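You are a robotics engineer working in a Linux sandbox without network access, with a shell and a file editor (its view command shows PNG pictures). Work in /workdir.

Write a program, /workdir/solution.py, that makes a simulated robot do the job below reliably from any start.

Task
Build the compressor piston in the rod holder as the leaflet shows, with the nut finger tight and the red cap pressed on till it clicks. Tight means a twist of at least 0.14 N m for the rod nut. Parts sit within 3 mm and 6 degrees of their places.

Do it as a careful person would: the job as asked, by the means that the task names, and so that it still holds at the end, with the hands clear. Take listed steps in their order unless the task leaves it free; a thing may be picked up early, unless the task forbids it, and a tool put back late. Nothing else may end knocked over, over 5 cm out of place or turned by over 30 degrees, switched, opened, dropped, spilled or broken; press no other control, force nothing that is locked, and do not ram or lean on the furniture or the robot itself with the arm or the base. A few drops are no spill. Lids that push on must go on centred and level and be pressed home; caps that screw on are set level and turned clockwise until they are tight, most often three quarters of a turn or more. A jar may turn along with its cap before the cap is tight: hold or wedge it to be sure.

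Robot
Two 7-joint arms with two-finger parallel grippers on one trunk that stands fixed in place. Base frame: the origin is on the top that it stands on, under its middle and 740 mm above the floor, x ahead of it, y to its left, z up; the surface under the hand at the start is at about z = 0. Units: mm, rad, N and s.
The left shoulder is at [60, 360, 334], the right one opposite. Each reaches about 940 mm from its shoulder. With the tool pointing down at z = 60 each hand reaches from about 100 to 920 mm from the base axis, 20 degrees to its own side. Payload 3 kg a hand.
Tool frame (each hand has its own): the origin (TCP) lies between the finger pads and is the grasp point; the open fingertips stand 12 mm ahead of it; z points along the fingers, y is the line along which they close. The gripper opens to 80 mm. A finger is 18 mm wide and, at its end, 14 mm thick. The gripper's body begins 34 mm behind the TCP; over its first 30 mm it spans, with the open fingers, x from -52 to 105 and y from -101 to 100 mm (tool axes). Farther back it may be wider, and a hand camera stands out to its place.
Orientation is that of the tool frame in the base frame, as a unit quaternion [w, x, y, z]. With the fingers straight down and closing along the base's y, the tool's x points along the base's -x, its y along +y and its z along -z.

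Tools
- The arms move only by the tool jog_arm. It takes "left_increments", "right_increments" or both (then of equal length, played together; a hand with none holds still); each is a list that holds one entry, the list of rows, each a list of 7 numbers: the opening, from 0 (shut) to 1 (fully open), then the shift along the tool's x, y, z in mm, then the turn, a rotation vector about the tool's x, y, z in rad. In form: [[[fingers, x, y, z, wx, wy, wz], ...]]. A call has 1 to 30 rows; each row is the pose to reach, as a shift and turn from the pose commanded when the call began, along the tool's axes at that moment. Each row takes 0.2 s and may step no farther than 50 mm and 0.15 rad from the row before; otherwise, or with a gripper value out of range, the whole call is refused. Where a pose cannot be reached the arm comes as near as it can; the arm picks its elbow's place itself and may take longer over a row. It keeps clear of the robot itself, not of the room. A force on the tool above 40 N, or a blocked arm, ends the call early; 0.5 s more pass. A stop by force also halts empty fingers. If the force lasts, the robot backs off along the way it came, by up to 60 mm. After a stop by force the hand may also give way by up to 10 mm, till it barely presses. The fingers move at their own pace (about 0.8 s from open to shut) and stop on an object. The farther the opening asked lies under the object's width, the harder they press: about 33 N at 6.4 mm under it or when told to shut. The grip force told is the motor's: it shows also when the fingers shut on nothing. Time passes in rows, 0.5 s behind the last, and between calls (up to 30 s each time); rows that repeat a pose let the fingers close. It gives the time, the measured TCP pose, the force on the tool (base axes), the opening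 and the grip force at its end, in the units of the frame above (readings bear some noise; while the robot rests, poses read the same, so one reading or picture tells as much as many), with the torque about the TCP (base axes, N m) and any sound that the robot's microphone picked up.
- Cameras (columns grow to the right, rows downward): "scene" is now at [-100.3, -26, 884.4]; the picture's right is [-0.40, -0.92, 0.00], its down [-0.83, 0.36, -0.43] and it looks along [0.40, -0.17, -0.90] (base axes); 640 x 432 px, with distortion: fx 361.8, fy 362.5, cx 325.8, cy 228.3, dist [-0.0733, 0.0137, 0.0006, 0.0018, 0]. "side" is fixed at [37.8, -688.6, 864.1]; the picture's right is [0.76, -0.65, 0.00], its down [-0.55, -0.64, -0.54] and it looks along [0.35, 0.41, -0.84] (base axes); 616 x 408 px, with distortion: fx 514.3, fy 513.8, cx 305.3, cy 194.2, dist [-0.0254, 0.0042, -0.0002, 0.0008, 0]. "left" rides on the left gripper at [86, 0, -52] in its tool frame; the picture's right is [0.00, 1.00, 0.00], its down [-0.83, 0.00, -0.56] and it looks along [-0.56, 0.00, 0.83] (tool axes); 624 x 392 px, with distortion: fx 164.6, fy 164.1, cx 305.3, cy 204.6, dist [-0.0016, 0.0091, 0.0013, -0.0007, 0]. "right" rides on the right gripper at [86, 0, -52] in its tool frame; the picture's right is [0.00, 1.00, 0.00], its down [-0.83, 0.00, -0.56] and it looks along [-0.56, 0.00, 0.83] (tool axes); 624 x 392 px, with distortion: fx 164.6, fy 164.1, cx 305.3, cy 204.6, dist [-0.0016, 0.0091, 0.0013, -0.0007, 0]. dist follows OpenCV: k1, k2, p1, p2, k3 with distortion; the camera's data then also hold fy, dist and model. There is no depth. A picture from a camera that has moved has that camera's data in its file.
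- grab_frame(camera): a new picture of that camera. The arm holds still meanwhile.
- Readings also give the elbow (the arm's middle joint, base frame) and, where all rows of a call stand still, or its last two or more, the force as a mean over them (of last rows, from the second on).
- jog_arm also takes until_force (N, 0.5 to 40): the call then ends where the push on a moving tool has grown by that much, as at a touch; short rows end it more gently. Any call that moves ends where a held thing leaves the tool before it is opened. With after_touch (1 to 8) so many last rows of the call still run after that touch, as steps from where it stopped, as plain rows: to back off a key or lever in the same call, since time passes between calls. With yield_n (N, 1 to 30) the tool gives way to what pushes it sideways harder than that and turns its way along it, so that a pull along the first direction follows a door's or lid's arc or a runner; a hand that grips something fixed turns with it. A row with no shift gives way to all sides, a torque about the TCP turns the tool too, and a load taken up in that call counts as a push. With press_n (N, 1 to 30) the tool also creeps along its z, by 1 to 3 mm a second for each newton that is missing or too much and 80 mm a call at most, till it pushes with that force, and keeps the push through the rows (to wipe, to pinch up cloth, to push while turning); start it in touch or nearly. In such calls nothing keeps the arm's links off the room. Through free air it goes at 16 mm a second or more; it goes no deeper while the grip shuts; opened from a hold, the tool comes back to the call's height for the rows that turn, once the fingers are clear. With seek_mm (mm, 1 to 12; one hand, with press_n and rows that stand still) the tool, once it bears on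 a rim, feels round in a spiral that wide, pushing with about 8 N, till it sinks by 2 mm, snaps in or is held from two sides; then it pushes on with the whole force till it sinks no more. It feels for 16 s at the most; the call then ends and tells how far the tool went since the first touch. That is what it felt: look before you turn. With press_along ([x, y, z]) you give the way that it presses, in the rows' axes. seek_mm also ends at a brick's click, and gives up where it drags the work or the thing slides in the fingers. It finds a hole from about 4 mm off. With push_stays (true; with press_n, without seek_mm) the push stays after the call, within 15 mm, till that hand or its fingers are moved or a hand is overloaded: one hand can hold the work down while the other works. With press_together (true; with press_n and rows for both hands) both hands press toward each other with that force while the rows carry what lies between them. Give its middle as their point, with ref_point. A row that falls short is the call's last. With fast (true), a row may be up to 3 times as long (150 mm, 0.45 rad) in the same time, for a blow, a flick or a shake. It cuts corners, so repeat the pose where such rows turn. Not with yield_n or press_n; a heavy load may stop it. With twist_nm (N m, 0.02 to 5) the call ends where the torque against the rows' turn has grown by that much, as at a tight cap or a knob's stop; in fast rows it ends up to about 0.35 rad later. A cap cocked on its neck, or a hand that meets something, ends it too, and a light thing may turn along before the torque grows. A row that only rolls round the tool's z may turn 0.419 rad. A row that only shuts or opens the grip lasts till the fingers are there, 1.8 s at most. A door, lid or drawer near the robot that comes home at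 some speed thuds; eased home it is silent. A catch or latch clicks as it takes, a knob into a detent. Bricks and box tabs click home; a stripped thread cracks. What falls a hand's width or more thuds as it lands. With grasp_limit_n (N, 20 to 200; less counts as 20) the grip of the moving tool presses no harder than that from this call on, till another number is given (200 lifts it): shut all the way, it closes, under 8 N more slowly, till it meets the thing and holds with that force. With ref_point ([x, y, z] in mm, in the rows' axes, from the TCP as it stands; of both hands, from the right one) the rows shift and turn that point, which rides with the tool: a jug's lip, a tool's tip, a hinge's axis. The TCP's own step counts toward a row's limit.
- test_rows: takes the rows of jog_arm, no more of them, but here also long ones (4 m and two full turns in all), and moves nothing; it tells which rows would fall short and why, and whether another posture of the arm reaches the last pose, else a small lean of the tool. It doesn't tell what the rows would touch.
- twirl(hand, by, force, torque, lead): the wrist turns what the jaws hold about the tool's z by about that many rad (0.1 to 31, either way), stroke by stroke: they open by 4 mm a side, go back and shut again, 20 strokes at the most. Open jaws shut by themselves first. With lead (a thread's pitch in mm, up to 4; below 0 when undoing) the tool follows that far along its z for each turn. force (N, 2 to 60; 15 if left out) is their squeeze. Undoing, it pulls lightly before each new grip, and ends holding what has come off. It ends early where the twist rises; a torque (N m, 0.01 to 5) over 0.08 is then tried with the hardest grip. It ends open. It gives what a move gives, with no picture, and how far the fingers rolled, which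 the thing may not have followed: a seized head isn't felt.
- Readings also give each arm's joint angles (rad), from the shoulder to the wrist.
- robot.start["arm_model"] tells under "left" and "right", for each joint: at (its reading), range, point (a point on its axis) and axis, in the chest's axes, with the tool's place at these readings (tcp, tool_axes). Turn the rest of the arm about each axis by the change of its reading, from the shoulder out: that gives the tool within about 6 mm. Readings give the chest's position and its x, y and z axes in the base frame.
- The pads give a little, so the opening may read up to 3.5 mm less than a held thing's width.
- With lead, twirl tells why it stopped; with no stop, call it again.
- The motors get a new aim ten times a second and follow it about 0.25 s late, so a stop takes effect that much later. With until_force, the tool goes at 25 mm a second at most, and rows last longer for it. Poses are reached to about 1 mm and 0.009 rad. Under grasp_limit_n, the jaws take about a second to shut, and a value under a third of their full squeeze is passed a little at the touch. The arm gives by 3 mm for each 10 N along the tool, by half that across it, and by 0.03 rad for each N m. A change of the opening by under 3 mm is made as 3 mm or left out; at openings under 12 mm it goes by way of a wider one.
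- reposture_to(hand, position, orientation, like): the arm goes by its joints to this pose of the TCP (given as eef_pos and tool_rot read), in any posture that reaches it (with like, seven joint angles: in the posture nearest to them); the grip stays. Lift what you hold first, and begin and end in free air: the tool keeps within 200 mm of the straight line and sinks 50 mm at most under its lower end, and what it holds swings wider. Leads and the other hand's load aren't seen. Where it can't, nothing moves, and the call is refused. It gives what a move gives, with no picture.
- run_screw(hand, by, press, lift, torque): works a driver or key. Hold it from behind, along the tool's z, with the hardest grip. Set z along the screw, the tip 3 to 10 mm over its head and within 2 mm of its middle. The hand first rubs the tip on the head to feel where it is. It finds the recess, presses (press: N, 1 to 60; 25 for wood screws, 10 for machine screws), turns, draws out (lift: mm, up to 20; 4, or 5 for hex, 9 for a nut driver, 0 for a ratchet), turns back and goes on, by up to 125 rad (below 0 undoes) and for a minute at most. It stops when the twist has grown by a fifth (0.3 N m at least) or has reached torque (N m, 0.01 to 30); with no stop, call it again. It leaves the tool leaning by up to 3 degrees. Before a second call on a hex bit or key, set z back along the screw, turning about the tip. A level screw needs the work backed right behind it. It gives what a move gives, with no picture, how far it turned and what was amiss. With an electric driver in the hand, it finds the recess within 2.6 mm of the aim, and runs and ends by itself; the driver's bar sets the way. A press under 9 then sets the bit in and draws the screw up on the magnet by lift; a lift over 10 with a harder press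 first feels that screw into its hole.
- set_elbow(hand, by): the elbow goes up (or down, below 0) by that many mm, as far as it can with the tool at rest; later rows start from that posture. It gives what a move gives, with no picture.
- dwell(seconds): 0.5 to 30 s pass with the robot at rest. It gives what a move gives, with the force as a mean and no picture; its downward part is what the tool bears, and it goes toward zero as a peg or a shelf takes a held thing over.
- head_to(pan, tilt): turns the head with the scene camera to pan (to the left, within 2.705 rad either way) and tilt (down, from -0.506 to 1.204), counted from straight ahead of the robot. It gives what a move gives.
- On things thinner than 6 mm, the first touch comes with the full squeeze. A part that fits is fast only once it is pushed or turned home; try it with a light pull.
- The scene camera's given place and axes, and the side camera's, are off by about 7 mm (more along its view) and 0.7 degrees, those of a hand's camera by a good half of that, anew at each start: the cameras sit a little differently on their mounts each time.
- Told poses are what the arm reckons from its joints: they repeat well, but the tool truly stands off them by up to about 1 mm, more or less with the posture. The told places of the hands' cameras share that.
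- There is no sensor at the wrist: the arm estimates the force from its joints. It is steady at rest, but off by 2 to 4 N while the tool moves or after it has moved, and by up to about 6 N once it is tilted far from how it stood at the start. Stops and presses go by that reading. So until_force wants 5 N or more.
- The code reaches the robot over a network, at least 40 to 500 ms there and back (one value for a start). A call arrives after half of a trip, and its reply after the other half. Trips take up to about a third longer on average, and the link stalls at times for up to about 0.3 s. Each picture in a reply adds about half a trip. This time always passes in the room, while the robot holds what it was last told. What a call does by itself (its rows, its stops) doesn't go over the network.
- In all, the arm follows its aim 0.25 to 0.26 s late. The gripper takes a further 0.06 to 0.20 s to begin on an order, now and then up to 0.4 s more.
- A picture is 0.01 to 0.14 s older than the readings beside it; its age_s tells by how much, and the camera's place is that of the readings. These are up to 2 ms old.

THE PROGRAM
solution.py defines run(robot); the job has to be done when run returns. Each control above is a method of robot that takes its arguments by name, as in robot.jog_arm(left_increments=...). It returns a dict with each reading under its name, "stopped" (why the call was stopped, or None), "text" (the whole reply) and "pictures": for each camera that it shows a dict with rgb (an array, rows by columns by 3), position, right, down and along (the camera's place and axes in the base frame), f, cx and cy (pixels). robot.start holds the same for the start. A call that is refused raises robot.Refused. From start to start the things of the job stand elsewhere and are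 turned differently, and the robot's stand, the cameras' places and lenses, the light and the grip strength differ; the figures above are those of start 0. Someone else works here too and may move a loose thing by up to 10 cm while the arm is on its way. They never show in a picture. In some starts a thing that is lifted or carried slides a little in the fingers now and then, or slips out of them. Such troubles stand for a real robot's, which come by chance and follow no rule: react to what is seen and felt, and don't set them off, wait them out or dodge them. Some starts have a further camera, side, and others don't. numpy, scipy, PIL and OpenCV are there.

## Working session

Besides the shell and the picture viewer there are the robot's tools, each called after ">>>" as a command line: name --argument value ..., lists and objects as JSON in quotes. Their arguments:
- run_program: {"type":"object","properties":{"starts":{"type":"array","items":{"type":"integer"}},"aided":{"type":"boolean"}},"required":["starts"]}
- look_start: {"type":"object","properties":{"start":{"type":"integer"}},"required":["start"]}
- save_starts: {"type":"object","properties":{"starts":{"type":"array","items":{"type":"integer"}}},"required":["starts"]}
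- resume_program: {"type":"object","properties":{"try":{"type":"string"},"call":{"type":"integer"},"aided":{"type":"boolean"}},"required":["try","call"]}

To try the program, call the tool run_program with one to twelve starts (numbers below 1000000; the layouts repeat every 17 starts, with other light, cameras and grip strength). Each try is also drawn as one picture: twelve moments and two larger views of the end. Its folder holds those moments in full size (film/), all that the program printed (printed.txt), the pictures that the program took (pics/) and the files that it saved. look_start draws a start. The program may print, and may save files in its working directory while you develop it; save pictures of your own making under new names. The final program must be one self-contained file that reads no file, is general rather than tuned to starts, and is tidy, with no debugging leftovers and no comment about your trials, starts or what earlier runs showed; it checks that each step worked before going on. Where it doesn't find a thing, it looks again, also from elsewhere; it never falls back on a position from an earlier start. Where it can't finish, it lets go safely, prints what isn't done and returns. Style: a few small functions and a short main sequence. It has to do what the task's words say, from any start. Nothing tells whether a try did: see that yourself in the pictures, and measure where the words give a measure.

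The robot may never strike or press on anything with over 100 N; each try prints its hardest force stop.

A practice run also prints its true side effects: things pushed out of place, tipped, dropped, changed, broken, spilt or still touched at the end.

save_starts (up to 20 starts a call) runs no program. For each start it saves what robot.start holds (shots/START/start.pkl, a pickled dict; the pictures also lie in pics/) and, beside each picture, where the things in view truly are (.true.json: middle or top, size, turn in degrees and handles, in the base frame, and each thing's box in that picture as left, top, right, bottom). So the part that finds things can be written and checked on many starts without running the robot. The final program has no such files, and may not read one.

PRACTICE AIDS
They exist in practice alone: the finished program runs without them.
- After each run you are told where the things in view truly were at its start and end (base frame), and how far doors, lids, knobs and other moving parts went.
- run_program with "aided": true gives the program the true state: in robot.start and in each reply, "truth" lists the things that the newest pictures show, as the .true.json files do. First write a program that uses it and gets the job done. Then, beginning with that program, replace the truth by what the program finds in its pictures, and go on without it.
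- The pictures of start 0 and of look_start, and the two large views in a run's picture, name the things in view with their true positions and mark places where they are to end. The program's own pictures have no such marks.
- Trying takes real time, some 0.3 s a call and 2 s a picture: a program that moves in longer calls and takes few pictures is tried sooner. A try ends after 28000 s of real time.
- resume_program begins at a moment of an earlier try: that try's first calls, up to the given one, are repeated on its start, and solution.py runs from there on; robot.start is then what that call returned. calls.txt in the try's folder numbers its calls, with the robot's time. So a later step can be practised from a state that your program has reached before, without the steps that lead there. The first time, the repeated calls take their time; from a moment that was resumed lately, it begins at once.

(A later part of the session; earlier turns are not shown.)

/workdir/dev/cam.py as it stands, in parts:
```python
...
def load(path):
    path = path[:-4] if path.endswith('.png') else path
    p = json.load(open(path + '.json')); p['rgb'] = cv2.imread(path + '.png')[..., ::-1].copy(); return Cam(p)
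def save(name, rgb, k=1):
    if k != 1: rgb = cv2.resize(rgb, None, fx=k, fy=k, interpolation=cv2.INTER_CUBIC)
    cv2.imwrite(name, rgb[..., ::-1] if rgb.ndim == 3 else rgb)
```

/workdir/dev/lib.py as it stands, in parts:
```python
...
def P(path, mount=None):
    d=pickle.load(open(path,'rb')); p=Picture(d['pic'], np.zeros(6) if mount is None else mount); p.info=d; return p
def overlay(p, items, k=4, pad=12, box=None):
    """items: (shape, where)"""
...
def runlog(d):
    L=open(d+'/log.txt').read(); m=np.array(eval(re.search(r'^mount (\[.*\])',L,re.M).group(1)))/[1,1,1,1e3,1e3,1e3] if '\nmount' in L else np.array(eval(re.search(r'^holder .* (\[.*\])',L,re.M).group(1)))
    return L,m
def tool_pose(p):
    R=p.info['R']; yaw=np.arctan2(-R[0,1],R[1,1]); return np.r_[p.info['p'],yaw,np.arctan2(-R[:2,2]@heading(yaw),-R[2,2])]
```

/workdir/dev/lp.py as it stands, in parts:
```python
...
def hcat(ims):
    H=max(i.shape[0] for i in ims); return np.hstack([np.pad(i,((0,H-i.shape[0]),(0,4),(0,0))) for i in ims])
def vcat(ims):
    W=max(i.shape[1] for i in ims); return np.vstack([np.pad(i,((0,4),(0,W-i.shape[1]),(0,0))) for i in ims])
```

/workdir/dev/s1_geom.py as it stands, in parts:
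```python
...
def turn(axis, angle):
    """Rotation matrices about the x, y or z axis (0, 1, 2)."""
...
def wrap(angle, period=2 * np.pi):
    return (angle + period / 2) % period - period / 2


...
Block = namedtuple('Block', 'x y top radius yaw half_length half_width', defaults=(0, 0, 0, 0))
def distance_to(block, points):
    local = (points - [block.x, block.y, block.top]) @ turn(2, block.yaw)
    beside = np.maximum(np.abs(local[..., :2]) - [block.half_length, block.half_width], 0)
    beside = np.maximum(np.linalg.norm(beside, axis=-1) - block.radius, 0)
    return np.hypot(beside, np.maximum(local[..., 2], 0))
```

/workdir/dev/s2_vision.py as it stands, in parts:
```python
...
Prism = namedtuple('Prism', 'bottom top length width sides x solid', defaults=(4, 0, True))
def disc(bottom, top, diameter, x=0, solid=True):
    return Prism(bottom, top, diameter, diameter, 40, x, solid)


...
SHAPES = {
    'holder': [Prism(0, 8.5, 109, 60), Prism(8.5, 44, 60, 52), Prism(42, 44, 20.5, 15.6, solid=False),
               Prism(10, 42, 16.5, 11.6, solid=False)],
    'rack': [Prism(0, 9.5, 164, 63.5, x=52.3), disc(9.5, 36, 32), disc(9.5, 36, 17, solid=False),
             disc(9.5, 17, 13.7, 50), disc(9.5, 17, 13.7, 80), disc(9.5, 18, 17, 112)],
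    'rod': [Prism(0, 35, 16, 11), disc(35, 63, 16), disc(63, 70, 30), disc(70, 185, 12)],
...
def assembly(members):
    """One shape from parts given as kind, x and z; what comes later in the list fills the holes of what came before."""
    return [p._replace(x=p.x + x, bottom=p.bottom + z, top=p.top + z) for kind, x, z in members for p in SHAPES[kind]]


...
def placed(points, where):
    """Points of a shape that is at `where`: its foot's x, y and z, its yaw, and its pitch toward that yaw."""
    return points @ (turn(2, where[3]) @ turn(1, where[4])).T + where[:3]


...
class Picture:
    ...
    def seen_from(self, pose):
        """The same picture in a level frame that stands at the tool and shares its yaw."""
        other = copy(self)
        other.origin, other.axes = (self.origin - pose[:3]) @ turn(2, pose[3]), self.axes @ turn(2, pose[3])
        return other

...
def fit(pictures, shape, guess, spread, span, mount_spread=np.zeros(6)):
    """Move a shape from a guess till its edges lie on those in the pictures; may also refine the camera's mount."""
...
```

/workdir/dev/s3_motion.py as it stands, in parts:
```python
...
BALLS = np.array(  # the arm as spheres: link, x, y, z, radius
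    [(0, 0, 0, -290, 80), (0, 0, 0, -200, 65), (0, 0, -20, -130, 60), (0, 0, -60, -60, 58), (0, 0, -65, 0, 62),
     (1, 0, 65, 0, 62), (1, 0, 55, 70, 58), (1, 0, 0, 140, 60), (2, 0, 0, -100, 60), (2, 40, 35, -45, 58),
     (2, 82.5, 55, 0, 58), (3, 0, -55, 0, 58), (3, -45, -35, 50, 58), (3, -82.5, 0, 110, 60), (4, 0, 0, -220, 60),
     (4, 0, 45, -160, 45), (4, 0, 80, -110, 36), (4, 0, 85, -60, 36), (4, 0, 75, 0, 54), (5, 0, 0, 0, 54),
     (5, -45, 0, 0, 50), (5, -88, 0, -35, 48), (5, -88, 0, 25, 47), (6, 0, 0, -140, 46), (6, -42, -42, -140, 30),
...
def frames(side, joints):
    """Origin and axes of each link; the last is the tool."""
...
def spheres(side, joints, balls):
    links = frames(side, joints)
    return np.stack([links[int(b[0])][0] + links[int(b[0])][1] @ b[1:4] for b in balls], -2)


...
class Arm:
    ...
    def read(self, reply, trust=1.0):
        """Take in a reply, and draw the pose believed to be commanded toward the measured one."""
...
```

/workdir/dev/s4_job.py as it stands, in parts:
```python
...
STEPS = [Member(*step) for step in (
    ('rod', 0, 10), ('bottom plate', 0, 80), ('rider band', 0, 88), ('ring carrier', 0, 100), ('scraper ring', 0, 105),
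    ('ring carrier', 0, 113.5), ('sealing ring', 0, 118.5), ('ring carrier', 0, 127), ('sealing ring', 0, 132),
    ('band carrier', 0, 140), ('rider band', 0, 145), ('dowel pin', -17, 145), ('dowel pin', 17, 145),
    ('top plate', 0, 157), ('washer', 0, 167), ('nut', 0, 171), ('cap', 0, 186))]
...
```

```bash
cd /workdir; cat > dev/t2.py <<'E'
from lib import *
exec(open('/workdir/dev/s4_job.py').read())
ims=[]
for d in sorted(glob.glob('/workdir/runs/02[3-9]*')):
    try: L,m=runlog(d)
    except Exception as e: continue
    holder=np.array(eval(re.search(r'^holder (\[.*?\])',L,re.M).group(1)))
    holder=np.r_[holder,0][:5]
    for f in sorted(glob.glob(d+'/p[0-9]*.pkl')):
        p=P(f,m.copy())
        if 'aim/look' in p.info['who'] and 3.5<p.info['w']<6 and p.info['truth']:
            T={t['name']:t for t in p.info['truth']}
            bc=T.get('band carrier')
            if not bc or bc['centre'][2]<140: continue
            tp=tool_pose(p)
            side=1 if np.cos(tp[3]-holder[3])<0 else -1
            built=STEPS[:11]
            shape=assembly(built[:-5:-1]+built[:1])
            f1=fit([p],shape,holder,[1,1,0,0.1,0],2)
            hole0=placed(np.array([17*side,0,145]),f1.where)
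            f2=fit([p],[disc(11,12,7.2)][:1] and [Prism(11.9,12,7.2,7.2,40)],np.r_[hole0,0,0],[3,3,0,0,0],2)
            ty=wrap(np.radians(bc['yaw'])-holder[3],np.pi)
            true=placed(np.array([17*side,0,145]),np.r_[holder[:3],holder[3]+ty,0])
            R=turn(2,holder[3]+np.pi*(side>0))
            print(d[-11:],f[-7:-4],side,'stack',((f1.where[:3]-holder[:3])@R)[:2],'yaw err',round(wrap(f1.where[3]-holder[3])-ty,3),'hole(stack)',((hole0-true)@R)[:2],'hole',((f2.where[:3]-true)@R)[:2],round(f2.share,2), 'true', bc['centre'][:2], holder[:2])
            ims.append(overlay(p,[(shape,f1.where)],k=5,pad=4))
save('/workdir/v/t2.png',vcat([hcat(ims[-8:-4]),hcat(ims[-4:])])) if 0 else None
from PIL import Image
h=min(i.shape[0] for i in ims); w=min(i.shape[1] for i in ims)
ims=[i[:h,:w] for i in ims[-6:]]
Image.fromarray(np.vstack([np.hstack(ims[:3]),np.hstack(ims[3:])])).save('/workdir/v/t2.png')
E
dev/py dev/t2.py
```

```text
025_start55 255 -1 stack [-0.54  0.82] yaw err 0.033 hole(stack) [-0.54  0.26] hole [-0.29  0.23] 0.67 true [360.0, 220.0] [358.82 219.59]
025_start55 275 1 stack [-0.92 -1.05] yaw err 0.042 hole(stack) [-0.91 -1.76] hole [ 0.34 -0.95] 0.75 true [360.0, 220.0] [358.82 219.59]
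025_start56 279 -1 stack [-1.37 -0.77] yaw err 0.022 hole(stack) [-1.39 -1.14] hole [-0.16 -1.07] 0.6 true [360.0, -180.0] [ 360.02 -179.99]
025_start56 288 -1 stack [-1.5  -0.81] yaw err 0.043 hole(stack) [-1.55 -1.54] hole [-0.21 -0.54] 0.59 true [360.0, -180.0] [ 360.02 -179.99]
025_start56 297 -1 stack [-1.19 -0.68] yaw err 0.024 hole(stack) [-1.2  -1.09] hole [-0.01 -0.3 ] 0.63 true [360.0, -180.0] [ 360.02 -179.99]
025_start56 306 -1 stack [-1.15 -0.09] yaw err 0.491 hole(stack) [-0.86 -8.35] hole [-2.17 -6.69] 0.25 true [360.0, -180.0] [ 360.02 -179.99]
025_start56 315 -1 stack [-1.48  0.13] yaw err 0.435 hole(stack) [-2.58 -7.12] hole [-3.3 -6.6] 0.28 true [360.0, -180.0] [ 360.02 -179.99]
025_start58 273 -1 stack [-1.44 -0.17] yaw err -0.037 hole(stack) [-1.42  0.46] hole [-0.45 -0.03] 0.62 true [360.0, 220.0] [360.06 220.39]
025_start58 295 1 stack [-1.26 -0.11] yaw err -0.037 hole(stack) [-1.25  0.52] hole [-0.23 -0.2 ] 0.59 true [360.0, 220.0] [360.06 220.39]
025_start59 282 -1 stack [-0.33 -0.12] yaw err -0.036 hole(stack) [-0.33  0.48] hole [ 0.35 -0.2 ] 0.6 true [360.0, 220.0] [360.8  221.08]
025_start59 302 1 stack [-0.06  1.35] yaw err -0.005 hole(stack) [-0.06  1.44] hole [0.63 1.41] 0.74 true [360.0, 220.0] [360.8  221.08]
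026_start56 290 -1 stack [-1.82 -0.16] yaw err -0.048 hole(stack) [-1.79  0.66] hole [-0.08 -0.39] 0.66 true [360.0, -180.0] [ 359.82 -180.07]
026_start56 312 1 stack [-0.37 -0.52] yaw err 0.016 hole(stack) [-0.38 -0.79] hole [ 0.63 -0.12] 0.59 true [360.0, -180.0] [ 359.82 -180.07]
027_start61 325 -1 stack [-0.62  0.43] yaw err -0.005 hole(stack) [-0.62  0.51] hole [ 0.3  -0.49] 0.47 true [360.0, 220.0] [360.68 219.87]
027_start61 347 1 stack [-1.09 -0.24] yaw err 0.076 hole(stack) [-1.06 -1.53] hole [ 0.43 -0.13] 0.75 true [360.0, 220.0] [360.68 219.87]
027_start68 326 -1 stack [-0.16 -0.1 ] yaw err -0.028 hole(stack) [-0.16  0.37] hole [ 0.27 -0.12] 0.56 true [360.0, -180.0] [ 360.44 -179.67]
027_start68 348 1 stack [-1.1  -0.47] yaw err -0.01 hole(stack) [-1.09 -0.3 ] hole [ 0.86 -0.1 ] 0.65 true [360.0, -180.0] [ 360.44 -179.67]
```

View /workdir/v/t2.png

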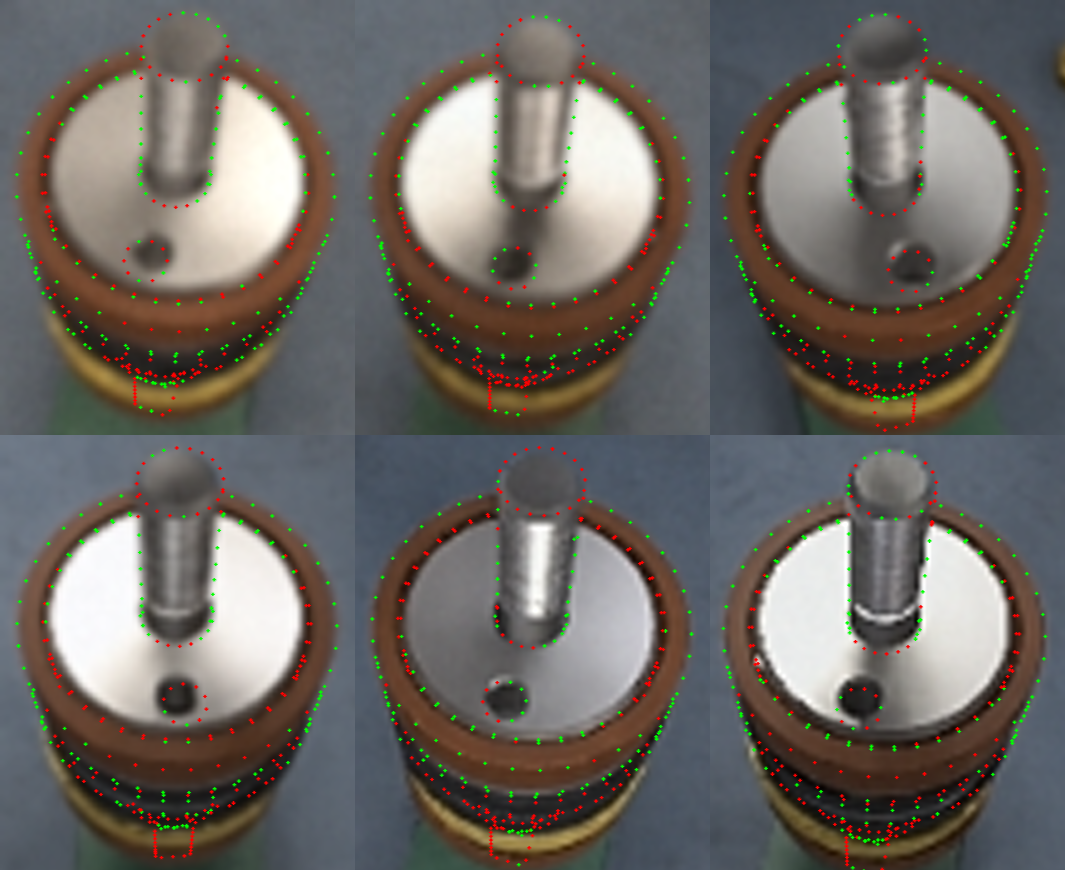

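```bash
cd /workdir; sed -n '/STEP bottom/,$p' runs/027_start63/log.txt | cut -c1-420 | head -14; grep loose runs/027_start63/log.txt | head -18; ls runs/027_start63/film; cat dev/why.py
```

```text
STEP bottom plate 0 80
87 jog_arm l build_in/deliver/pick/reach_for/approach/go_home/rise/go t 162.4 p [361.3, 219.2, 399.7] w 65.9 F [-0.1, -0.2, -1.6] q [-0.24, -0.85, 0.52, 2.53, 0.39, 1.4, 1.89]  
88 reposture_to l build_in/deliver/pick/reach_for/approach/go_home t 166.1 p [498.5, 270.9, 424.8] w 65.9 F [-0.6, 0.5, -1.1] q [0.16, -0.35, 0.04, 2.2, 0.01, 1.3, -0.21] {'like': [0.2, -0.35, 0.0, 2.2, 0.0, 1.3, -0.2]} 
90 jog_arm l build_in/deliver/pick/reach_for/approach/go t 170.3 p [258.0, 255.7, 113.3] w 65.9 F [-1.1, 1.2, 0.4] q [0.37, -0.22, 0.26, 2.97, -0.2, 0.86, -0.26]  
TROUBLE the arm stopped: stopped in row 15 (left hand): the force on the tool passed its limit at 40 N (the readings are from after the stop); the commanded pose is now the measured one
91 jog_arm l build_in/recover/let_go/grip t 171.4 p [258.2, 255.7, 113.7] w 65.9 F [-0.6, 1.2, 1.2] q [0.37, -0.22, 0.26, 2.97, -0.19, 0.86, -0.28]  
92 jog_arm l build_in/recover/let_go/leave/rise/go t 173.1 p [259.6, 255.0, 255.0] w 65.9 F [-0.7, 0.3, -1.0] q [0.44, -0.65, 0.21, 2.84, -0.09, 1.4, -0.43]  
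94 jog_arm l build_in/deliver/pick/claim/overview/view/approach/go t 177.1 p [364.9, 499.7, 350.5] w 65.9 F [-1.3, -0.4, -0.7] q [-0.08, -0.47, -0.24, 2.44, -0.21, 1.51, -0.23]  
95 PIC build_in/deliver/pick/claim/overview/view/look
97 jog_arm l build_in/deliver/pick/claim/overview/view/approach/go t 180.4 p [363.9, 289.4, 351.1] w 65.9 F [-0.7, -1.1, -0.8] q [0.12, -0.52, 0.06, 2.49, 0.09, 1.52, 0.15]  
98 PIC build_in/deliver/pick/claim/overview/view/look
100 jog_arm l build_in/deliver/pick/claim/overview/view/approach/go t 183.8 p [364.1, 79.7, 351.4] w 65.9 F [-1.1, 0.0, -1.2] q [0.29, -0.26, 0.33, 2.26, 0.28, 1.44, 0.52]  
101 PIC build_in/deliver/pick/claim/overview/view/look
  loose dowel pin [435.06, 394.99, 10.0, -1.21, 0.0]
  loose rod [416.69, 442.18, 10.0, -1.2, 0.0]
  loose dowel pin [434.78, 395.56, 10.0, -1.2, 0.0]
  loose dowel pin [445.64, 367.6, 10.0, -1.2, 0.0]
  loose washer [457.22, 337.77, 18.0, -1.2, 0.0]
  loose rider band [342.0, -110.0, 0.0, 0.0, 0.0]
  loose rider band [152.0, -8.0, 0.0, 0.0, 0.0]
  loose scraper ring [382.0, -2.0, 0.0, 0.0, 0.0]
  loose sealing ring [228.0, 134.0, 0.0, 0.0, 0.0]
  loose sealing ring [258.0, 8.0, 0.0, 0.0, 0.0]
  loose nut [470.0, 230.0, 0.0, 0.0, 0.0]
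  loose cap [324.0, 122.0, 0.0, 0.0, 0.0]
  loose bottom plate [260.0, 256.0, 0.0, 0.7, 0.0]
  loose ring carrier [172.0, 260.0, 0.0, 2.79, 0.0]
  loose ring carrier [186.0, 430.0, 0.0, 1.4, 0.0]
  loose ring carrier [218.0, 530.0, 0.0, 1.05, 0.0]
  loose band carrier [320.0, 374.0, 0.0, 1.75, 0.0]
  loose top plate [316.0, 492.0, 0.0, 2.09, 0.0]
  loose dowel pin [435.06, 394.99, 10.0, -1.21, 0.0]
00_0s.png
01_18s.png
02_44s.png
03_70s.png
04_91s.png
05_119s.png
06_143s.png
07_180s.png
08_215s.png
09_258s.png
10_319s.png
11_373s.png
from plan import *
def why(arm,routes,blocks):
    self=arm
    joints, short = follow(self.side, self.joints, self.path(routes, 70, 0.25))
    sl=np.minimum(joints - LOWEST, HIGHEST - joints)
    fingers = [(6, x, side * (self.opening / 2 + 7), z, 8) for side in (-1, 1) for x in (-4, 4) for z in (6, -15)]
    balls = np.r_[BALLS, fingers]
    centres, radii = spheres(self.side, joints, balls), balls[:, 4]
    R=np.array([(distance_to(block, centres[:, :, 8:]) - radii[8:]) for block in blocks])
    others = np.c_[spheres(self.other, np.array(self.reply[self.other + '_joint angles']), BALLS), BALLS[:, 4] + 20]
    fixed = np.r_[MAST, others[:12]]
    G=np.array([(np.linalg.norm(centres[:, :, 8:] - b[:3], axis=-1) - radii[8:] - b[3]) for b in fixed])
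    S=np.array([(np.linalg.norm(centres[:, :, 18:] - centres[:, :, k:k + 1], axis=-1) - radii[18:] - radii[k]) for k in range(8)])
    out=[]
    for i in range(len(routes)):
        a=lambda M:(int(M.min()),tuple(int(x) for x in np.unravel_index(M.argmin(),M.shape)))
        out.append((min(sl[i].min()*50,R[:,i].min()-3,G[:,i].min()-10,S[:,i].min()-10,centres[i,:,8:23,2].min()-110,(0.08-short[i])*300),f"yaw {np.degrees(routes[i][-1][3]):.0f} lean {routes[i][-1][4]:.2f} short {short[i]:.2f} slack {sl[i].min():.2f} j{np.unravel_index(sl[i].argmin(),sl[i].shape)[1]+1} room {a(R[:,i])} fixed {a(G[:,i])} self {a(S[:,i])} low {centres[i,:,8:23,2].min():.0f} n {joints.shape[1]}"))
    return out
def best(arm,choices,blocks,n=8):
    ways=np.array([[arm.pose,*w] for c in np.array(choices) for w in arm.crossings(c)]); o=why(arm,ways,blocks)
    o=[max(o[k:k+6]) for k in range(0,len(o),6)]
    for m,t in sorted(o,reverse=True)[:n]: print('  %.1f'%m,t)
```

View /workdir/runs/027_start63/film.png

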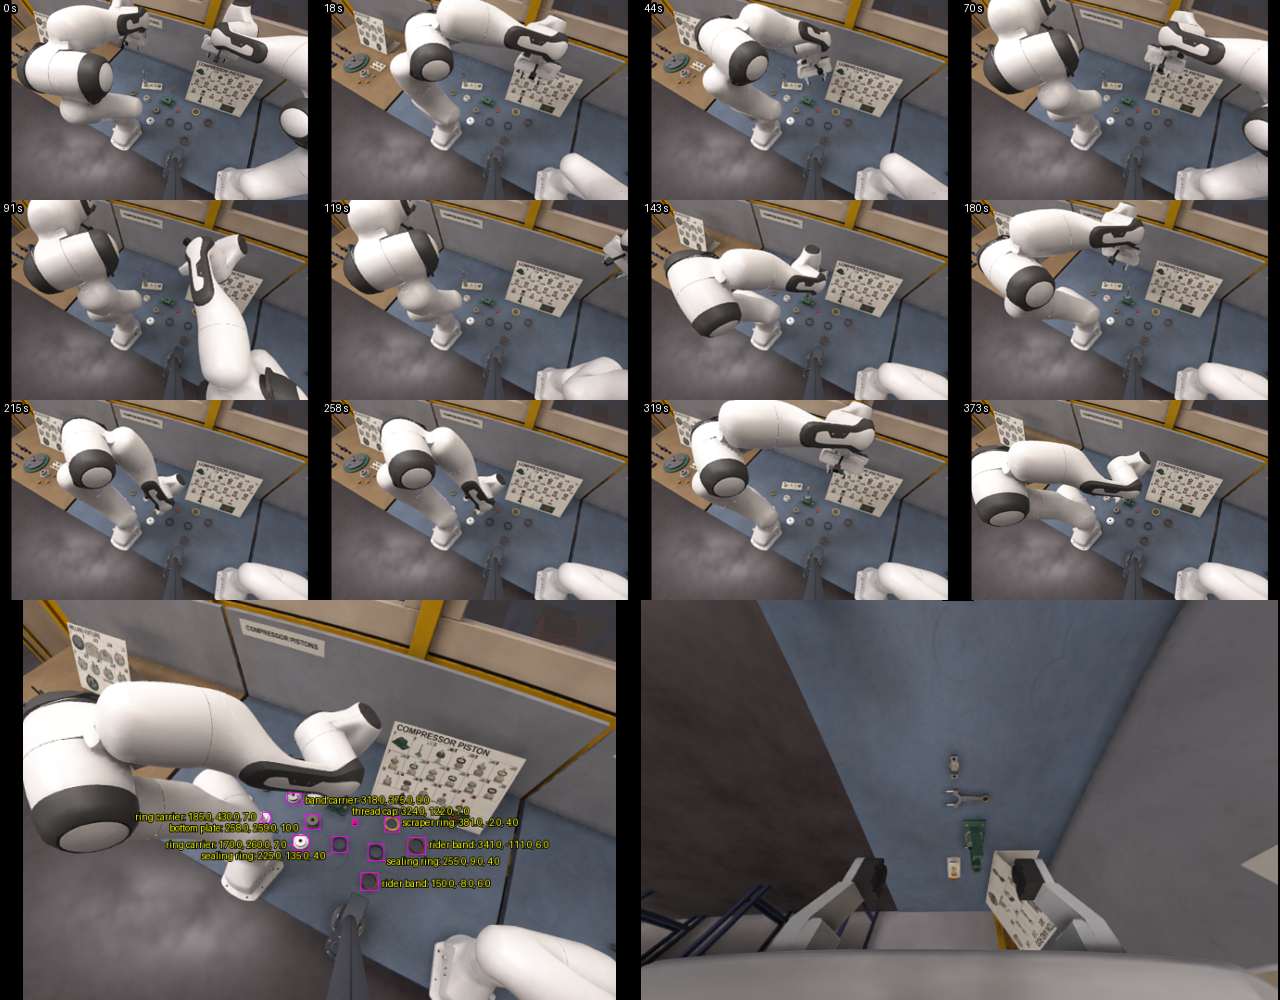

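```bash
cd /workdir; cat > dev/t3.py <<'E'
from lib import *
q=np.array([0.37, -0.22, 0.26, 2.97, -0.2, 0.86, -0.26])
F=frames('left',q); o,R=F[-1]; print(o, np.degrees(np.arctan2(-R[0,1],R[1,1])), R)
c=spheres('left',q,BALLS); d=distance_to(Block(360,220,195,6),c)-BALLS[:,4]
for k in np.argsort(d)[:5]: print(k,BALLS[k],c[k],d[k])
for k,(o,R) in enumerate(F): print(k,'rod top in link',(np.array([360,220,195])-o)@R)
E
dev/py dev/t3.py; grep -E "passed its limit" runs/027_start63/log.txt | cut -c1-200; grep -l "passed its limit" runs/02[3-7]*/log.txt;  grep -h "passed its limit" runs/02[3-7]*/log.txt | cut -c1-200 | grep -v "p \[25" | head -20
```

```text
[257.09 257.78 113.14] -59.54586393636638 [[-0.44  0.86 -0.24]
 [ 0.75  0.51  0.42]
 [ 0.49  0.   -0.87]]
41 [  6.   0.  81. -95.  26.] [350.04 258.79 196.48] 8.076275049861785
39 [  6.   0.  54. -95.  26.] [326.77 245.1  196.37] 9.67442589886329
37 [  6.   0.  27. -95.  26.] [303.49 231.42 196.25] 25.665836945375027
40 [  6.   0.  81. -56.  26.] [340.55 275.23 162.42] 26.55184168747858
38 [  6.   0.  54. -56.  26.] [317.27 261.54 162.3 ] 27.59290870567642
0 rod top in link [ 330.32  -22.04 -139.  ]
1 rod top in link [ 292.03  -22.04 -207.74]
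2 rod top in link [ 287.88   53.77 -523.74]
3 rod top in link [-112.93   53.77  551.11]
4 rod top in link [-19.14  58.75 167.11]
5 rod top in link [-139.14   58.75   94.52]
6 rod top in link [ -34.31   69.92 -112.48]
TROUBLE the arm stopped: stopped in row 15 (left hand): the force on the tool passed its limit at 40 N (the readings are from after the stop); the commanded pose is now the measured one
TROUBLE the arm stopped: stopped in row 15 (left hand): the force on the tool passed its limit at 40 N (the readings are from after the stop); the commanded pose is now the measured one
TROUBLE the arm stopped: stopped in row 15 (left hand): the force on the tool passed its limit at 40 N (the readings are from after the stop); the commanded pose is now the measured one
TROUBLE the arm stopped: stopped in row 15 (left hand): the force on the tool passed its limit at 40 N (the readings are from after the stop); the commanded pose is now the measured one
TROUBLE the arm stopped: stopped in row 15 (left hand): the force on the tool passed its limit at 40 N (the readings are from after the stop); the commanded pose is now the measured one
TROUBLE the arm stopped: stopped in row 15 (left hand): the force on the tool passed its limit at 40 N (the readings are from after the stop); the commanded pose is now the measured one
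TROUBLE the arm stopped: stopped in row 15 (left hand): the force on the tool passed its limit at 40 N (the readings are from after the stop); the commanded pose is now the measured one
TROUBLE the arm stopped: stopped in row 15 (left hand): the force on the tool passed its limit at 40 N (the readings are from after the stop); the commanded pose is now the measured one
TROUBLE the arm stopped: stopped in row 15 (left hand): the force on the tool passed its limit at 40 N (the readings are from after the stop); the commanded pose is now the measured one
TROUBLE the arm stopped: stopped in row 15 (left hand): the force on the tool passed its limit at 40 N (the readings are from after the stop); the commanded pose is now the measured one
runs/026_start56/log.txt
runs/027_start63/log.txt
  pat 0.5 stopped in row 10 (right hand): the force on the tool passed its limit at 40 N (the readings are from after the stop); the commanded pose is now the measured one 
TROUBLE the arm stopped: stopped in row 15 (left hand): the force on the tool passed its limit at 40 N (the readings are from after the stop); the commanded pose is now the measured one
TROUBLE the arm stopped: stopped in row 15 (left hand): the force on the tool passed its limit at 40 N (the readings are from after the stop); the commanded pose is now the measured one
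TROUBLE the arm stopped: stopped in row 15 (left hand): the force on the tool passed its limit at 40 N (the readings are from after the stop); the commanded pose is now the measured one
TROUBLE the arm stopped: stopped in row 15 (left hand): the force on the tool passed its limit at 40 N (the readings are from after the stop); the commanded pose is now the measured one
TROUBLE the arm stopped: stopped in row 15 (left hand): the force on the tool passed its limit at 40 N (the readings are from after the stop); the commanded pose is now the measured one
TROUBLE the arm stopped: stopped in row 15 (left hand): the force on the tool passed its limit at 40 N (the readings are from after the stop); the commanded pose is now the measured one
TROUBLE the arm stopped: stopped in row 15 (left hand): the force on the tool passed its limit at 40 N (the readings are from after the stop); the commanded pose is now the measured one
TROUBLE the arm stopped: stopped in row 15 (left hand): the force on the tool passed its limit at 40 N (the readings are from after the stop); the commanded pose is now the measured one
TROUBLE the arm stopped: stopped in row 15 (left hand): the force on the tool passed its limit at 40 N (the readings are from after the stop); the commanded pose is now the measured one
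TROUBLE the arm stopped: stopped in row 15 (left hand): the force on the tool passed its limit at 40 N (the readings are from after the stop); the commanded pose is now the measured one
```

View /workdir/runs/027_start63/film/08_215s.png

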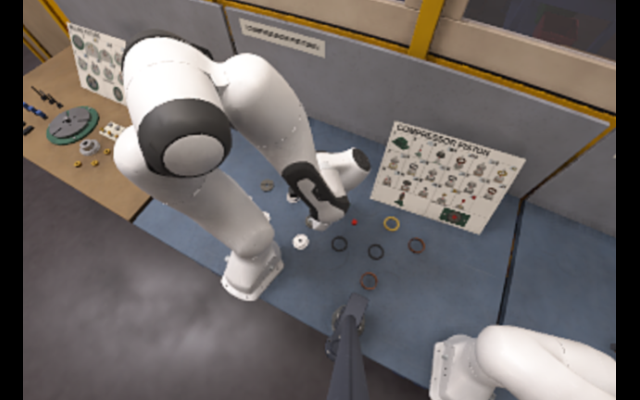

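```bash
cd /workdir; cp dev/s?_*.py dev/old/; cat dev/plan.py dev/fake.py; cat > dev/t2.py <<'E'
from lib import *
exec(open('/workdir/dev/s4_job.py').read())
for D in (6.0,6.5,7.0):
  print(D)
  for d in sorted(glob.glob('/workdir/runs/02[3-9]*')):
    try: L,m=runlog(d)
    except Exception as e: continue
    holder=np.array(eval(re.search(r'^holder (\[.*?\])',L,re.M).group(1)))
    holder=np.r_[holder,0][:5]
    for f in sorted(glob.glob(d+'/p[0-9]*.pkl')):
        if 'aim/look' not in pickle.load(open(f,'rb'))['who']: continue
        p=P(f,m.copy())
        if 'aim/look' in p.info['who'] and 3.5<p.info['w']<6 and p.info['truth']:
            T={t['name']:t for t in p.info['truth']}
            bc=T.get('band carrier')
            if not bc or bc['centre'][2]<140: continue
            tp=tool_pose(p)
            side=1 if np.cos(tp[3]-holder[3])<0 else -1
            f1=fit([p],[disc(157,157,D,17*side)],holder,[1,1,0,0.3,0],10)
            hole0=placed(np.array([17*side,0,145]),f1.where)
            ty=wrap(np.radians(bc['yaw'])-holder[3],np.pi)
            true=placed(np.array([17*side,0,145]),np.r_[holder[:3],holder[3]+ty,0])
            R=turn(2,holder[3]+np.pi*(side>0))
            print(d[-11:],f[-7:-4],side,'stack',((f1.where[:3]-holder[:3])@R)[:2],'yaw err',round(wrap(f1.where[3]-holder[3])-ty,3),'hole',((hole0-true)@R)[:2],round(f1.share,2))
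E
dev/py dev/t2.py
```

```text
"""planner offline: best cost for every pick of every layout"""
from fake import *
from truths import things
import sys
note=lambda *a:None
exec(open('/workdir/dev/s2_vision.py').read()); exec(open('/workdir/dev/s4_job.py').read())
NAME={'rod washer':'washer','rod nut':'nut','thread cap':'cap','piston rod':'rod'}
def bench_of(s):
    T=things(s); A=s in (0,5,14); side='right' if A else 'left'; hy=-180 if A else 220
    r=Fake(s); arm=Arm(r,side); far=Arm(r,arm.other)
    b=Bench([arm,far],hy); b.work_with(arm); b.holder=b.stack=arm.holder=far.holder=np.array([360,hy,0,-np.pi/2,0.])
    leaf=next((t for t in T if t['name']=='leaflet'),None)
    yaw=np.radians(leaf['yaw']) if leaf else -np.pi/2; c=np.array(leaf['centre'][:2]) if leaf else np.array([580,hy-200 if A else -70.])
    behind=heading(yaw+np.pi/2); foot=c-behind*97
    rod=next(t for t in T if t['name']=='piston rod'); b.rack=np.r_[rod['centre'][:2],0,np.radians(rod['yaw']),0]
    b.fixed=[WALL]+blocks_of(SHAPES['holder'],b.holder)+[Block(*(foot+behind*(d+85)),(d+25)*1.8,0,yaw,215,105) for d in range(0,150,25)]+blocks_of(SHAPES['rack'],b.rack)
    b.loose=[Part(m.kind,seat_of(m,b.rack),m) for m in IN_RACK]
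    for t in T:
        k=NAME.get(t['name'],t['name'])
        if k in SHAPES and k not in ('rod','dowel pin','washer'): b.loose.append(Part(k,np.r_[t['centre'][:2],0,0,0.]))
    return b
CAPS={9:(284,206),12:(294,220),5:(414,-282),7:(432,208),0:(346,-278)}
def try_layout(s):
    b=bench_of(s); out=[]; r=b.arm.robot
    if s in CAPS: b.loose.append(Part('cap',np.r_[CAPS[s],0,0,0.]))
    class Seen(Exception): pass
    costs=[]
    ch=Arm.choose
    def choose(self,routes,blocks,penalties=0.0,limit=np.inf):
        route=ch(self,routes,blocks,penalties,limit)
        if route is not None: costs.append(self.last[[np.allclose(r,route) for r in routes].index(True)])
        return route
    stn=Arm.strain
    def strain(self,*a): self.last=stn(self,*a); return self.last
    Arm.strain=strain; Arm.choose=choose; Arm.look=lambda self:None
    b.overview(); b.work_with(b.far)
    for v in [((0,-150),430,0,0.35),((0,150),430,0,0.35),((-30, 0), 170, 0, 0.72), ((30, 60), 260, -1.5, 0.72), ((-30, -40), 170, 1.5, 0.72), ((-130, 0), 160, 0, 0)]: b.view(b.stack,*v)
    out.append('cal %.1f'%max(costs))
    for st in STEPS:
        e=Errand(b,st); costs.clear()
        if not any(p.kind==st.kind for p in b.loose): out.append('?'); b.built.append(st); continue
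        part=b.claim(st.kind,False)
        try:
            yaw,lean=e.reach_for(part,YAWS); arm=b.arm; hold=e.hold
            e.held=Held(hold.point + attitude(0, lean).T @ [0, 0, -hold.height], part.where[3] - yaw, lean); e.way_back=1
            if lean not in e.leans():
                pl=[Part(e.kind, np.r_[place, 0, 0]) for place in b.free_places()]; e.set_down([e.way_down(q,y,lean) for q in pl for y in YAWS])
                out.append('(%s%.2f %.1f)'%('F' if arm is b.far else '',lean,max(costs))); costs.clear()
                yaw,lean=e.reach_for(pl[0],YAWS); arm=b.arm; e.held=Held(hold.point + attitude(0, lean).T @ [0, 0, -hold.height], - yaw, lean)
            e.aim=lambda:None; e.check_grip=lambda:None; e.lower=lambda yaw:None
            e.place()
            if st.kind=='nut': r.twirl=lambda **k:r.reply(); e.tighten()
            e.is_seated(); out.append(('F' if arm is b.far else '')+'%.1f'%max(costs))
        except Trouble as t: out.append('X:'+'/'.join(f.name for f in __import__('traceback').extract_tb(t.__traceback__)[1:]))
        b.built.append(st)
    Arm.choose=ch; Arm.strain=stn
    print(s,' '.join(out),'homes',r.homes,flush=True)
if __name__=='__main__':
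  for s in map(int,sys.argv[1:]): try_layout(s)
"""kinematic stand-in for the robot, for trying the planner offline"""
import pickle
exec(open('/workdir/dev/s1_geom.py').read()); exec(open('/workdir/dev/s3_motion.py').read())
class Fake:
    class Refused(Exception): pass
    def __init__(s, start):
        st = pickle.load(open(f'/workdir/shots/{start}/start.pkl', 'rb')); s.q = {k: np.array(st[k + '_joint angles']) for k in ('left', 'right')}
        s.t = 0; s.homes = 0; s.Refused = Fake.Refused; s.start = s.reply(); s.st = st
    def reply(s):
        r = dict(stopped=None, text='every row is in reach', time=s.t)
        for k, q in s.q.items():
            p, R = frames(k, q)[-1]
            r.update({k + '_eef_pos': p.tolist(), k + '_tool_rot': np.roll(Rotation.from_matrix(R).as_quat(), 1).tolist(), k + '_joint angles': q.tolist(), k + '_gripper_width': 80})
        return r
    def test_rows(s, **kw): return s.reply()
    def reposture_to(s, hand, like, **kw): s.q[hand] = np.array(like); s.t += 5; s.homes += 1; return s.reply()
    def jog_arm(s, **kw):
        k = 'left' if 'left_increments' in kw else 'right'; rows = np.array(kw[k + '_increments'][0]); p, R = frames(k, s.q[k])[-1]
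        assert len(rows) <= 30
        d = np.diff(np.r_[np.zeros((1, 3)), rows[:, 1:4]], axis=0); assert np.linalg.norm(d, axis=1).max() < 50
        P = p + rows[:, 1:4] @ R.T; Rs = R @ Rotation.from_rotvec(rows[:, 4:]).as_matrix()
        yaw = np.arctan2(-Rs[:, 0, 1], Rs[:, 1, 1]); lean = np.arctan2(-(Rs[:, :2, 2] * heading(yaw).T).sum(1), -Rs[:, 2, 2])
        q, short = follow(k, s.q[k], np.c_[P, yaw, lean][None]); s.q[k] = q[0, -1]; s.t += 0.2 * len(rows) + 0.8
        return s.reply()
6.0
025_start55 255 -1 stack [-0.25  0.02] yaw err -0.001 hole [-0.25  0.04] 0.59
025_start55 275 1 stack [ 0.23 -0.02] yaw err 0.059 hole [ 0.25 -1.02] 0.56
025_start56 279 -1 stack [-0.15 -0.02] yaw err 0.078 hole [-0.17 -1.36] 0.59
025_start56 288 -1 stack [-0.2   0.03] yaw err 0.057 hole [-0.26 -0.93] 0.61
025_start56 297 -1 stack [-0.03 -0.01] yaw err 0.039 hole [-0.03 -0.67] 0.59
025_start56 306 -1 stack [-0.15  0.13] yaw err 0.039 hole [-0.27 -0.53] 0.6
025_start56 315 -1 stack [-0.06  0.17] yaw err 0.054 hole [-0.36 -0.69] 0.49
025_start58 273 -1 stack [-0.66 -0.02] yaw err 0.02 hole [-0.65 -0.37] 0.55
025_start58 295 1 stack [ 0.18 -0.01] yaw err 0.011 hole [ 0.18 -0.19] 0.57
025_start59 282 -1 stack [ 0.32 -0.06] yaw err 0.05 hole [ 0.34 -0.9 ] 0.45
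025_start59 302 1 stack [0.58 0.06] yaw err -0.088 hole [0.64 1.55] 0.54
026_start56 290 -1 stack [-0.07 -0.01] yaw err 0.03 hole [-0.07 -0.51] 0.62
026_start56 312 1 stack [ 0.24 -0.  ] yaw err 0.006 hole [ 0.24 -0.11] 0.49
027_start61 325 -1 stack [ 0.23 -0.03] yaw err 0.051 hole [ 0.25 -0.9 ] 0.44
027_start61 347 1 stack [0.31 0.  ] yaw err 0.013 hole [ 0.31 -0.22] 0.59
027_start68 326 -1 stack [ 0.13 -0.02] yaw err 0.019 hole [ 0.13 -0.35] 0.53
027_start68 348 1 stack [0.74 0.09] yaw err -0.013 hole [0.75 0.31] 0.37
6.5
025_start55 255 -1 stack [-0.27  0.02] yaw err -0.007 hole [-0.27  0.14] 0.66
025_start55 275 1 stack [ 0.28 -0.02] yaw err 0.058 hole [ 0.29 -1.01] 0.68
025_start56 279 -1 stack [-0.15 -0.02] yaw err 0.073 hole [-0.18 -1.26] 0.6
025_start56 288 -1 stack [-0.22  0.04] yaw err 0.047 hole [-0.27 -0.77] 0.61
025_start56 297 -1 stack [-0.05 -0.01] yaw err 0.029 hole [-0.05 -0.51] 0.61
025_start56 306 -1 stack [-0.18  0.14] yaw err 0.033 hole [-0.29 -0.41] 0.59
025_start56 315 -1 stack [-0.29  0.25] yaw err 0.05 hole [-0.57 -0.55] 0.53
025_start58 273 -1 stack [-0.59 -0.01] yaw err 0.013 hole [-0.59 -0.23] 0.57
025_start58 295 1 stack [ 0.04 -0.02] yaw err 0.01 hole [ 0.04 -0.18] 0.57
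025_start59 282 -1 stack [ 0.2  -0.12] yaw err 0.021 hole [ 0.21 -0.47] 0.46
025_start59 302 1 stack [0.59 0.01] yaw err -0.081 hole [0.63 1.39] 0.67
026_start56 290 -1 stack [-0.01 -0.01] yaw err 0.027 hole [-0.01 -0.46] 0.61
026_start56 312 1 stack [0.38 0.  ] yaw err 0.008 hole [ 0.37 -0.13] 0.51
027_start61 325 -1 stack [ 0.17 -0.05] yaw err 0.041 hole [ 0.18 -0.75] 0.51
027_start61 347 1 stack [0.38 0.  ] yaw err 0.008 hole [ 0.38 -0.13] 0.68
027_start68 326 -1 stack [ 0.2  -0.01] yaw err 0.015 hole [ 0.2  -0.26] 0.56
027_start68 348 1 stack [0.79 0.01] yaw err 0.0 hole [0.79 0.01] 0.48
7.0
025_start55 255 -1 stack [-0.21  0.02] yaw err -0.009 hole [-0.21  0.18] 0.63
025_start55 275 1 stack [ 0.3  -0.01] yaw err 0.056 hole [ 0.31 -0.97] 0.7
025_start56 279 -1 stack [-0.15 -0.01] yaw err 0.067 hole [-0.17 -1.16] 0.58
025_start56 288 -1 stack [-0.17  0.05] yaw err 0.039 hole [-0.22 -0.61] 0.56
025_start56 297 -1 stack [-0.05 -0.  ] yaw err 0.023 hole [-0.05 -0.39] 0.56
025_start56 306 -1 stack [-0.22  0.2 ] yaw err 0.03 hole [-0.32 -0.3 ] 0.53
025_start56 315 -1 stack [-0.53  0.32] yaw err 0.048 hole [-0.8  -0.44] 0.5
025_start58 273 -1 stack [-0.56 -0.01] yaw err 0.008 hole [-0.56 -0.15] 0.56
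025_start58 295 1 stack [-0.15 -0.02] yaw err 0.011 hole [-0.14 -0.2 ] 0.57
025_start59 282 -1 stack [ 0.21 -0.01] yaw err 0.018 hole [ 0.21 -0.32] 0.47
025_start59 302 1 stack [0.56 0.01] yaw err -0.081 hole [0.61 1.38] 0.72
026_start56 290 -1 stack [-0. -0.] yaw err 0.024 hole [-0.   -0.41] 0.59
026_start56 312 1 stack [0.51 0.  ] yaw err 0.009 hole [ 0.51 -0.14] 0.52
027_start61 325 -1 stack [ 0.22 -0.1 ] yaw err 0.031 hole [ 0.23 -0.62] 0.48
027_start61 347 1 stack [0.42 0.  ] yaw err 0.006 hole [ 0.42 -0.1 ] 0.69
027_start68 326 -1 stack [ 0.31 -0.01] yaw err 0.008 hole [ 0.31 -0.13] 0.51
027_start68 348 1 stack [0.84 0.  ] yaw err 0.006 hole [ 0.84 -0.1 ] 0.58
```

```bash
cd /workdir; cat > dev/t4.py <<'E'
from lib import *
exec(open('/workdir/dev/s4_job.py').read())
for d in sorted(glob.glob('/workdir/runs/02[3-9]*')):
    try: L,m=runlog(d)
    except Exception as e: continue
    for f in sorted(glob.glob(d+'/p[0-9]*.pkl'))[:22]:
        if 'aim/look' not in pickle.load(open(f,'rb'))['who']: continue
        p=P(f,m.copy())
        if 10<p.info['w']<13 and p.info['truth']:
            T={t['name']:t for t in p.info['truth']}['piston rod']
            tp=tool_pose(p); q=p.seen_from(tp); t=time.time()
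            guess=np.array([0,0,-156.,0,0])
            fs=[fit([q],SHAPES['rod'],guess-[0,0,s,0,0],[2,0.5,3,0,0.02],5) for s in range(0,30,6)]
            b=max(fs,key=lambda f:f.score)
            c=placed(np.array([0,0,92.5]),b.where)
            print(d[-11:],f[-7:-4],b.where-guess,round(b.share,2),np.array([x.score for x in fs]).round(0),'centre',c,'true',(np.array(T['centre'])-tp[:3])@turn(2,tp[3]),T['tilt'],round(time.time()-t,2))
E
dev/py dev/t4.py
```

```text
025_start55 044 [-2.86  0.03 -1.41  0.    0.04] 0.47 [30. 21. 18. 11. -1.] centre [  0.85   0.03 -64.99] true [  0.35  -0.37 -64.  ] 0 0.36
025_start56 044 [-0.12 -0.01 -1.44  0.    0.01] 0.5 [35. 30. 26. 19. 11.] centre [  0.6   -0.01 -64.95] true [  0.13   0.19 -63.5 ] 0 0.34
025_start57 044 [-0.2   0.32 -0.71  0.    0.02] 0.45 [ 26.  21.  11.   4. -10.] centre [  1.79   0.32 -64.24] true [  0.75   0.11 -63.4 ] 1 0.36
025_start58 047 [ 0.6  -0.14  0.57  0.   -0.01] 0.49 [33. 33. 30. 25. 13.] centre [  0.13  -0.14 -62.93] true [ -0.29  -0.06 -63.6 ] 1 0.34
025_start59 045 [-2.13  0.18 -0.98  0.    0.03] 0.47 [30. 22. 17. 11. -3.] centre [  0.72   0.18 -64.52] true [ -1.09  -0.27 -64.1 ] 0 0.38
025_start60 043 [-2.03 -0.57 -2.19  0.    0.03] 0.44 [25. 20. 16. 14. -2.] centre [  1.15  -0.57 -65.74] true [  1.56   0.13 -64.8 ] 0 0.39
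025_start60 052 [-0.34 -0.94 -1.5   0.    0.04] 0.47 [ 29.  19.  16.   7. -11.] centre [  2.91  -0.94 -65.06] true [  2.55  -0.04 -63.4 ] 1 0.38
025_start60 061 [-0.82 -0.87 -2.14  0.    0.04] 0.45 [ 26.  22.  17.   5. -13.] centre [  3.03  -0.87 -65.72] true [  2.62   0.31 -63.7 ] 0 0.36
025_start60 070 [ 0.15 -1.22 -1.74  0.    0.03] 0.46 [ 27.  20.  15.   5. -10.] centre [  3.1   -1.22 -65.28] true [  2.47  -0.52 -63.8 ] 1 0.39
025_start60 079 [-1.25 -1.3  -1.88  0.    0.04] 0.43 [ 23.  19.  16.   6. -13.] centre [  2.51  -1.3  -65.46] true [  2.04  -0.93 -63.7 ] 1 0.37
026_start56 043 [-0.61  0.09 -2.01  0.    0.02] 0.45 [26. 20. 16. 13.  4.] centre [  1.52   0.09 -65.53] true [ -0.28   0.11 -63.7 ] 0 0.32
026_start60 049 [ 6.02 -0.23 -8.68  0.   -0.02] 0.44 [20. 23. 24. 21. 16.] centre [  3.73  -0.23 -72.21] true [  0.68   0.18 -63.7 ] 0 0.38
027_start60 076 [  1.81   0.05 -24.98   0.     0.01] 0.47 [-1. 12. 17. 20. 29.] centre [  2.31   0.05 -88.48] true [  1.46   1.07 -86.5 ] 1 0.38
027_start61 077 [-2.02 -1.09 -1.32  0.    0.04] 0.47 [30. 22. 14. 12. -7.] centre [  2.1   -1.09 -64.92] true [  0.26  -0.18 -62.5 ] 0 0.37
027_start63 076 [-2.78 -0.58 -2.81  0.    0.05] 0.47 [30. 30. 24. 19.  6.] centre [  1.87  -0.58 -66.42] true [ -0.45   0.24 -64.5 ] 0 0.34
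027_start68 077 [-2.38  0.26 -2.08  0.    0.04] 0.48 [31. 26. 20. 12. -9.] centre [  1.18   0.26 -65.65] true [ -0.53  -0.08 -64.4 ] 0 0.31
```

```bash
cd /workdir; for r in runs/02[5-7]*; do echo $r; sed -n '/STEP rod/,/STEP bottom/p' $r/log.txt | grep -E "^  (held|lower|pat)" | sed 's/stopped in.*//' | head -6; done; cat > dev/t5.py <<'E'
from lib import *
exec(open('/workdir/dev/s4_job.py').read())
ims=[]
for d,n in (('025_start55',44),('026_start60',49),('027_start61',77),('027_start63',76),('027_start68',77),('025_start58',47)):
    d='/workdir/runs/'+d; L,m=runlog(d); p=P(d+'/p%03d.pkl'%n,m.copy()); q=p.seen_from(tool_pose(p))
    ims.append(overlay(q,[(SHAPES['rod'],np.array([0,0,-156.,0,0]))],k=5,box=(283,325,150,345)))
from PIL import Image
Image.fromarray(np.hstack(ims)).save('/workdir/v/t2.png')
E
dev/py dev/t5.py
```

```text
runs/025_start55
  held [-0.93, -0.17, -1.1, 0.0, 0.02] 0.47
  held [-1.48, 0.03, -1.14, 0.0, 0.02] 0.45
  lower [0.73, 0.3, 0.26] 
runs/025_start56
  held [0.31, -0.26, -1.41, 0.0, 0.01] 0.42
  held [0.18, -0.02, -1.41, 0.0, 0.01] 0.52
  lower [0.75, 0.42, -0.09] 
runs/025_start57
  held [-0.23, 0.0, 0.15, 0.0, 0.01] 0.45
  held [0.19, 0.37, -0.62, 0.0, 0.02] 0.45
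  lower [0.45, -0.03, -0.86] 
runs/025_start58
  held [-0.17, -0.08, -0.42, 0.0, 0.0] 0.44
  held [0.29, -0.03, 0.39, 0.0, 0.0] 0.5
  lower [0.68, 0.02, 0.61] 
runs/025_start59
  held [-0.29, 0.1, 0.38, 0.0, -0.0] 0.45
  held [0.02, 0.21, -0.35, 0.0, -0.0] 0.46
  lower [0.79, -0.37, -0.53] 
runs/025_start60
  held [1.7, -0.77, -0.28, 0.0, -0.0] 0.43
  held [-0.21, -0.53, -1.61, 0.0, 0.01] 0.42
  lower [0.62, -0.24, 31.06] 
  lower [-1.38, -0.84, 30.16] 
  lower [-3.58, -0.74, 30.16] 
  held [2.26, -0.42, -0.04, 0.0, 0.02] 0.45
runs/026_start56
  held [-0.58, 0.08, -1.99, 0.0, 0.02] 0.45
  lower [0.0, 0.0, 0.0] [1.15, 0.27, -0.17] 
  pat 0.5 
runs/026_start60
  held [-0.61, -0.11, 0.77, 0.0, -0.0] 0.41
  lower [0.0, 0.0, 0.0] [0.07, -0.66, -0.2] 
  pat 0.3 
runs/027_start60
  held [-0.88, -0.25, -2.59, 0.0, 0.02] 0.2
  lower [0.0, 0.0, 0.0] [-0.4, 0.57, 54.3] 
  lower [1.8, 0.0, 0.0] [1.0, -0.33, 54.8] 
  lower [0.9, 1.56, 0.0] [-0.1, -0.09, 54.6] 
  lower [-0.9, 1.56, 0.0] [-0.1, -0.39, 54.6] 
  lower [-1.8, 0.0, 0.0] [0.5, -0.03, 54.4] 
runs/027_start61
  held [-2.02, -1.09, -1.33, 0.0, 0.04] 0.47
  lower [0.0, 0.0, 0.0] [0.32, 0.27, 7.97] 
  lower [1.8, 0.0, 0.0] [-0.28, 0.47, 6.47] 
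  lower [0.9, 1.56, 0.0] [0.42, -0.49, 3.37] 
  pat 0.4 
runs/027_start63
  held [-2.69, -0.59, -2.7, 0.0, 0.05] 0.47
  lower [0.0, 0.0, 0.0] [0.84, 0.23, 8.35] 
  lower [1.8, 0.0, 0.0] [0.54, 0.23, 3.85] 
  pat 0.9 
runs/027_start68
  held [-2.41, 0.26, -2.09, 0.0, 0.04] 0.48
  lower [0.0, 0.0, 0.0] [0.4, 0.56, 7.03] 
  lower [1.8, 0.0, 0.0] [0.2, 0.36, 0.63] 
  pat 0.1 
```

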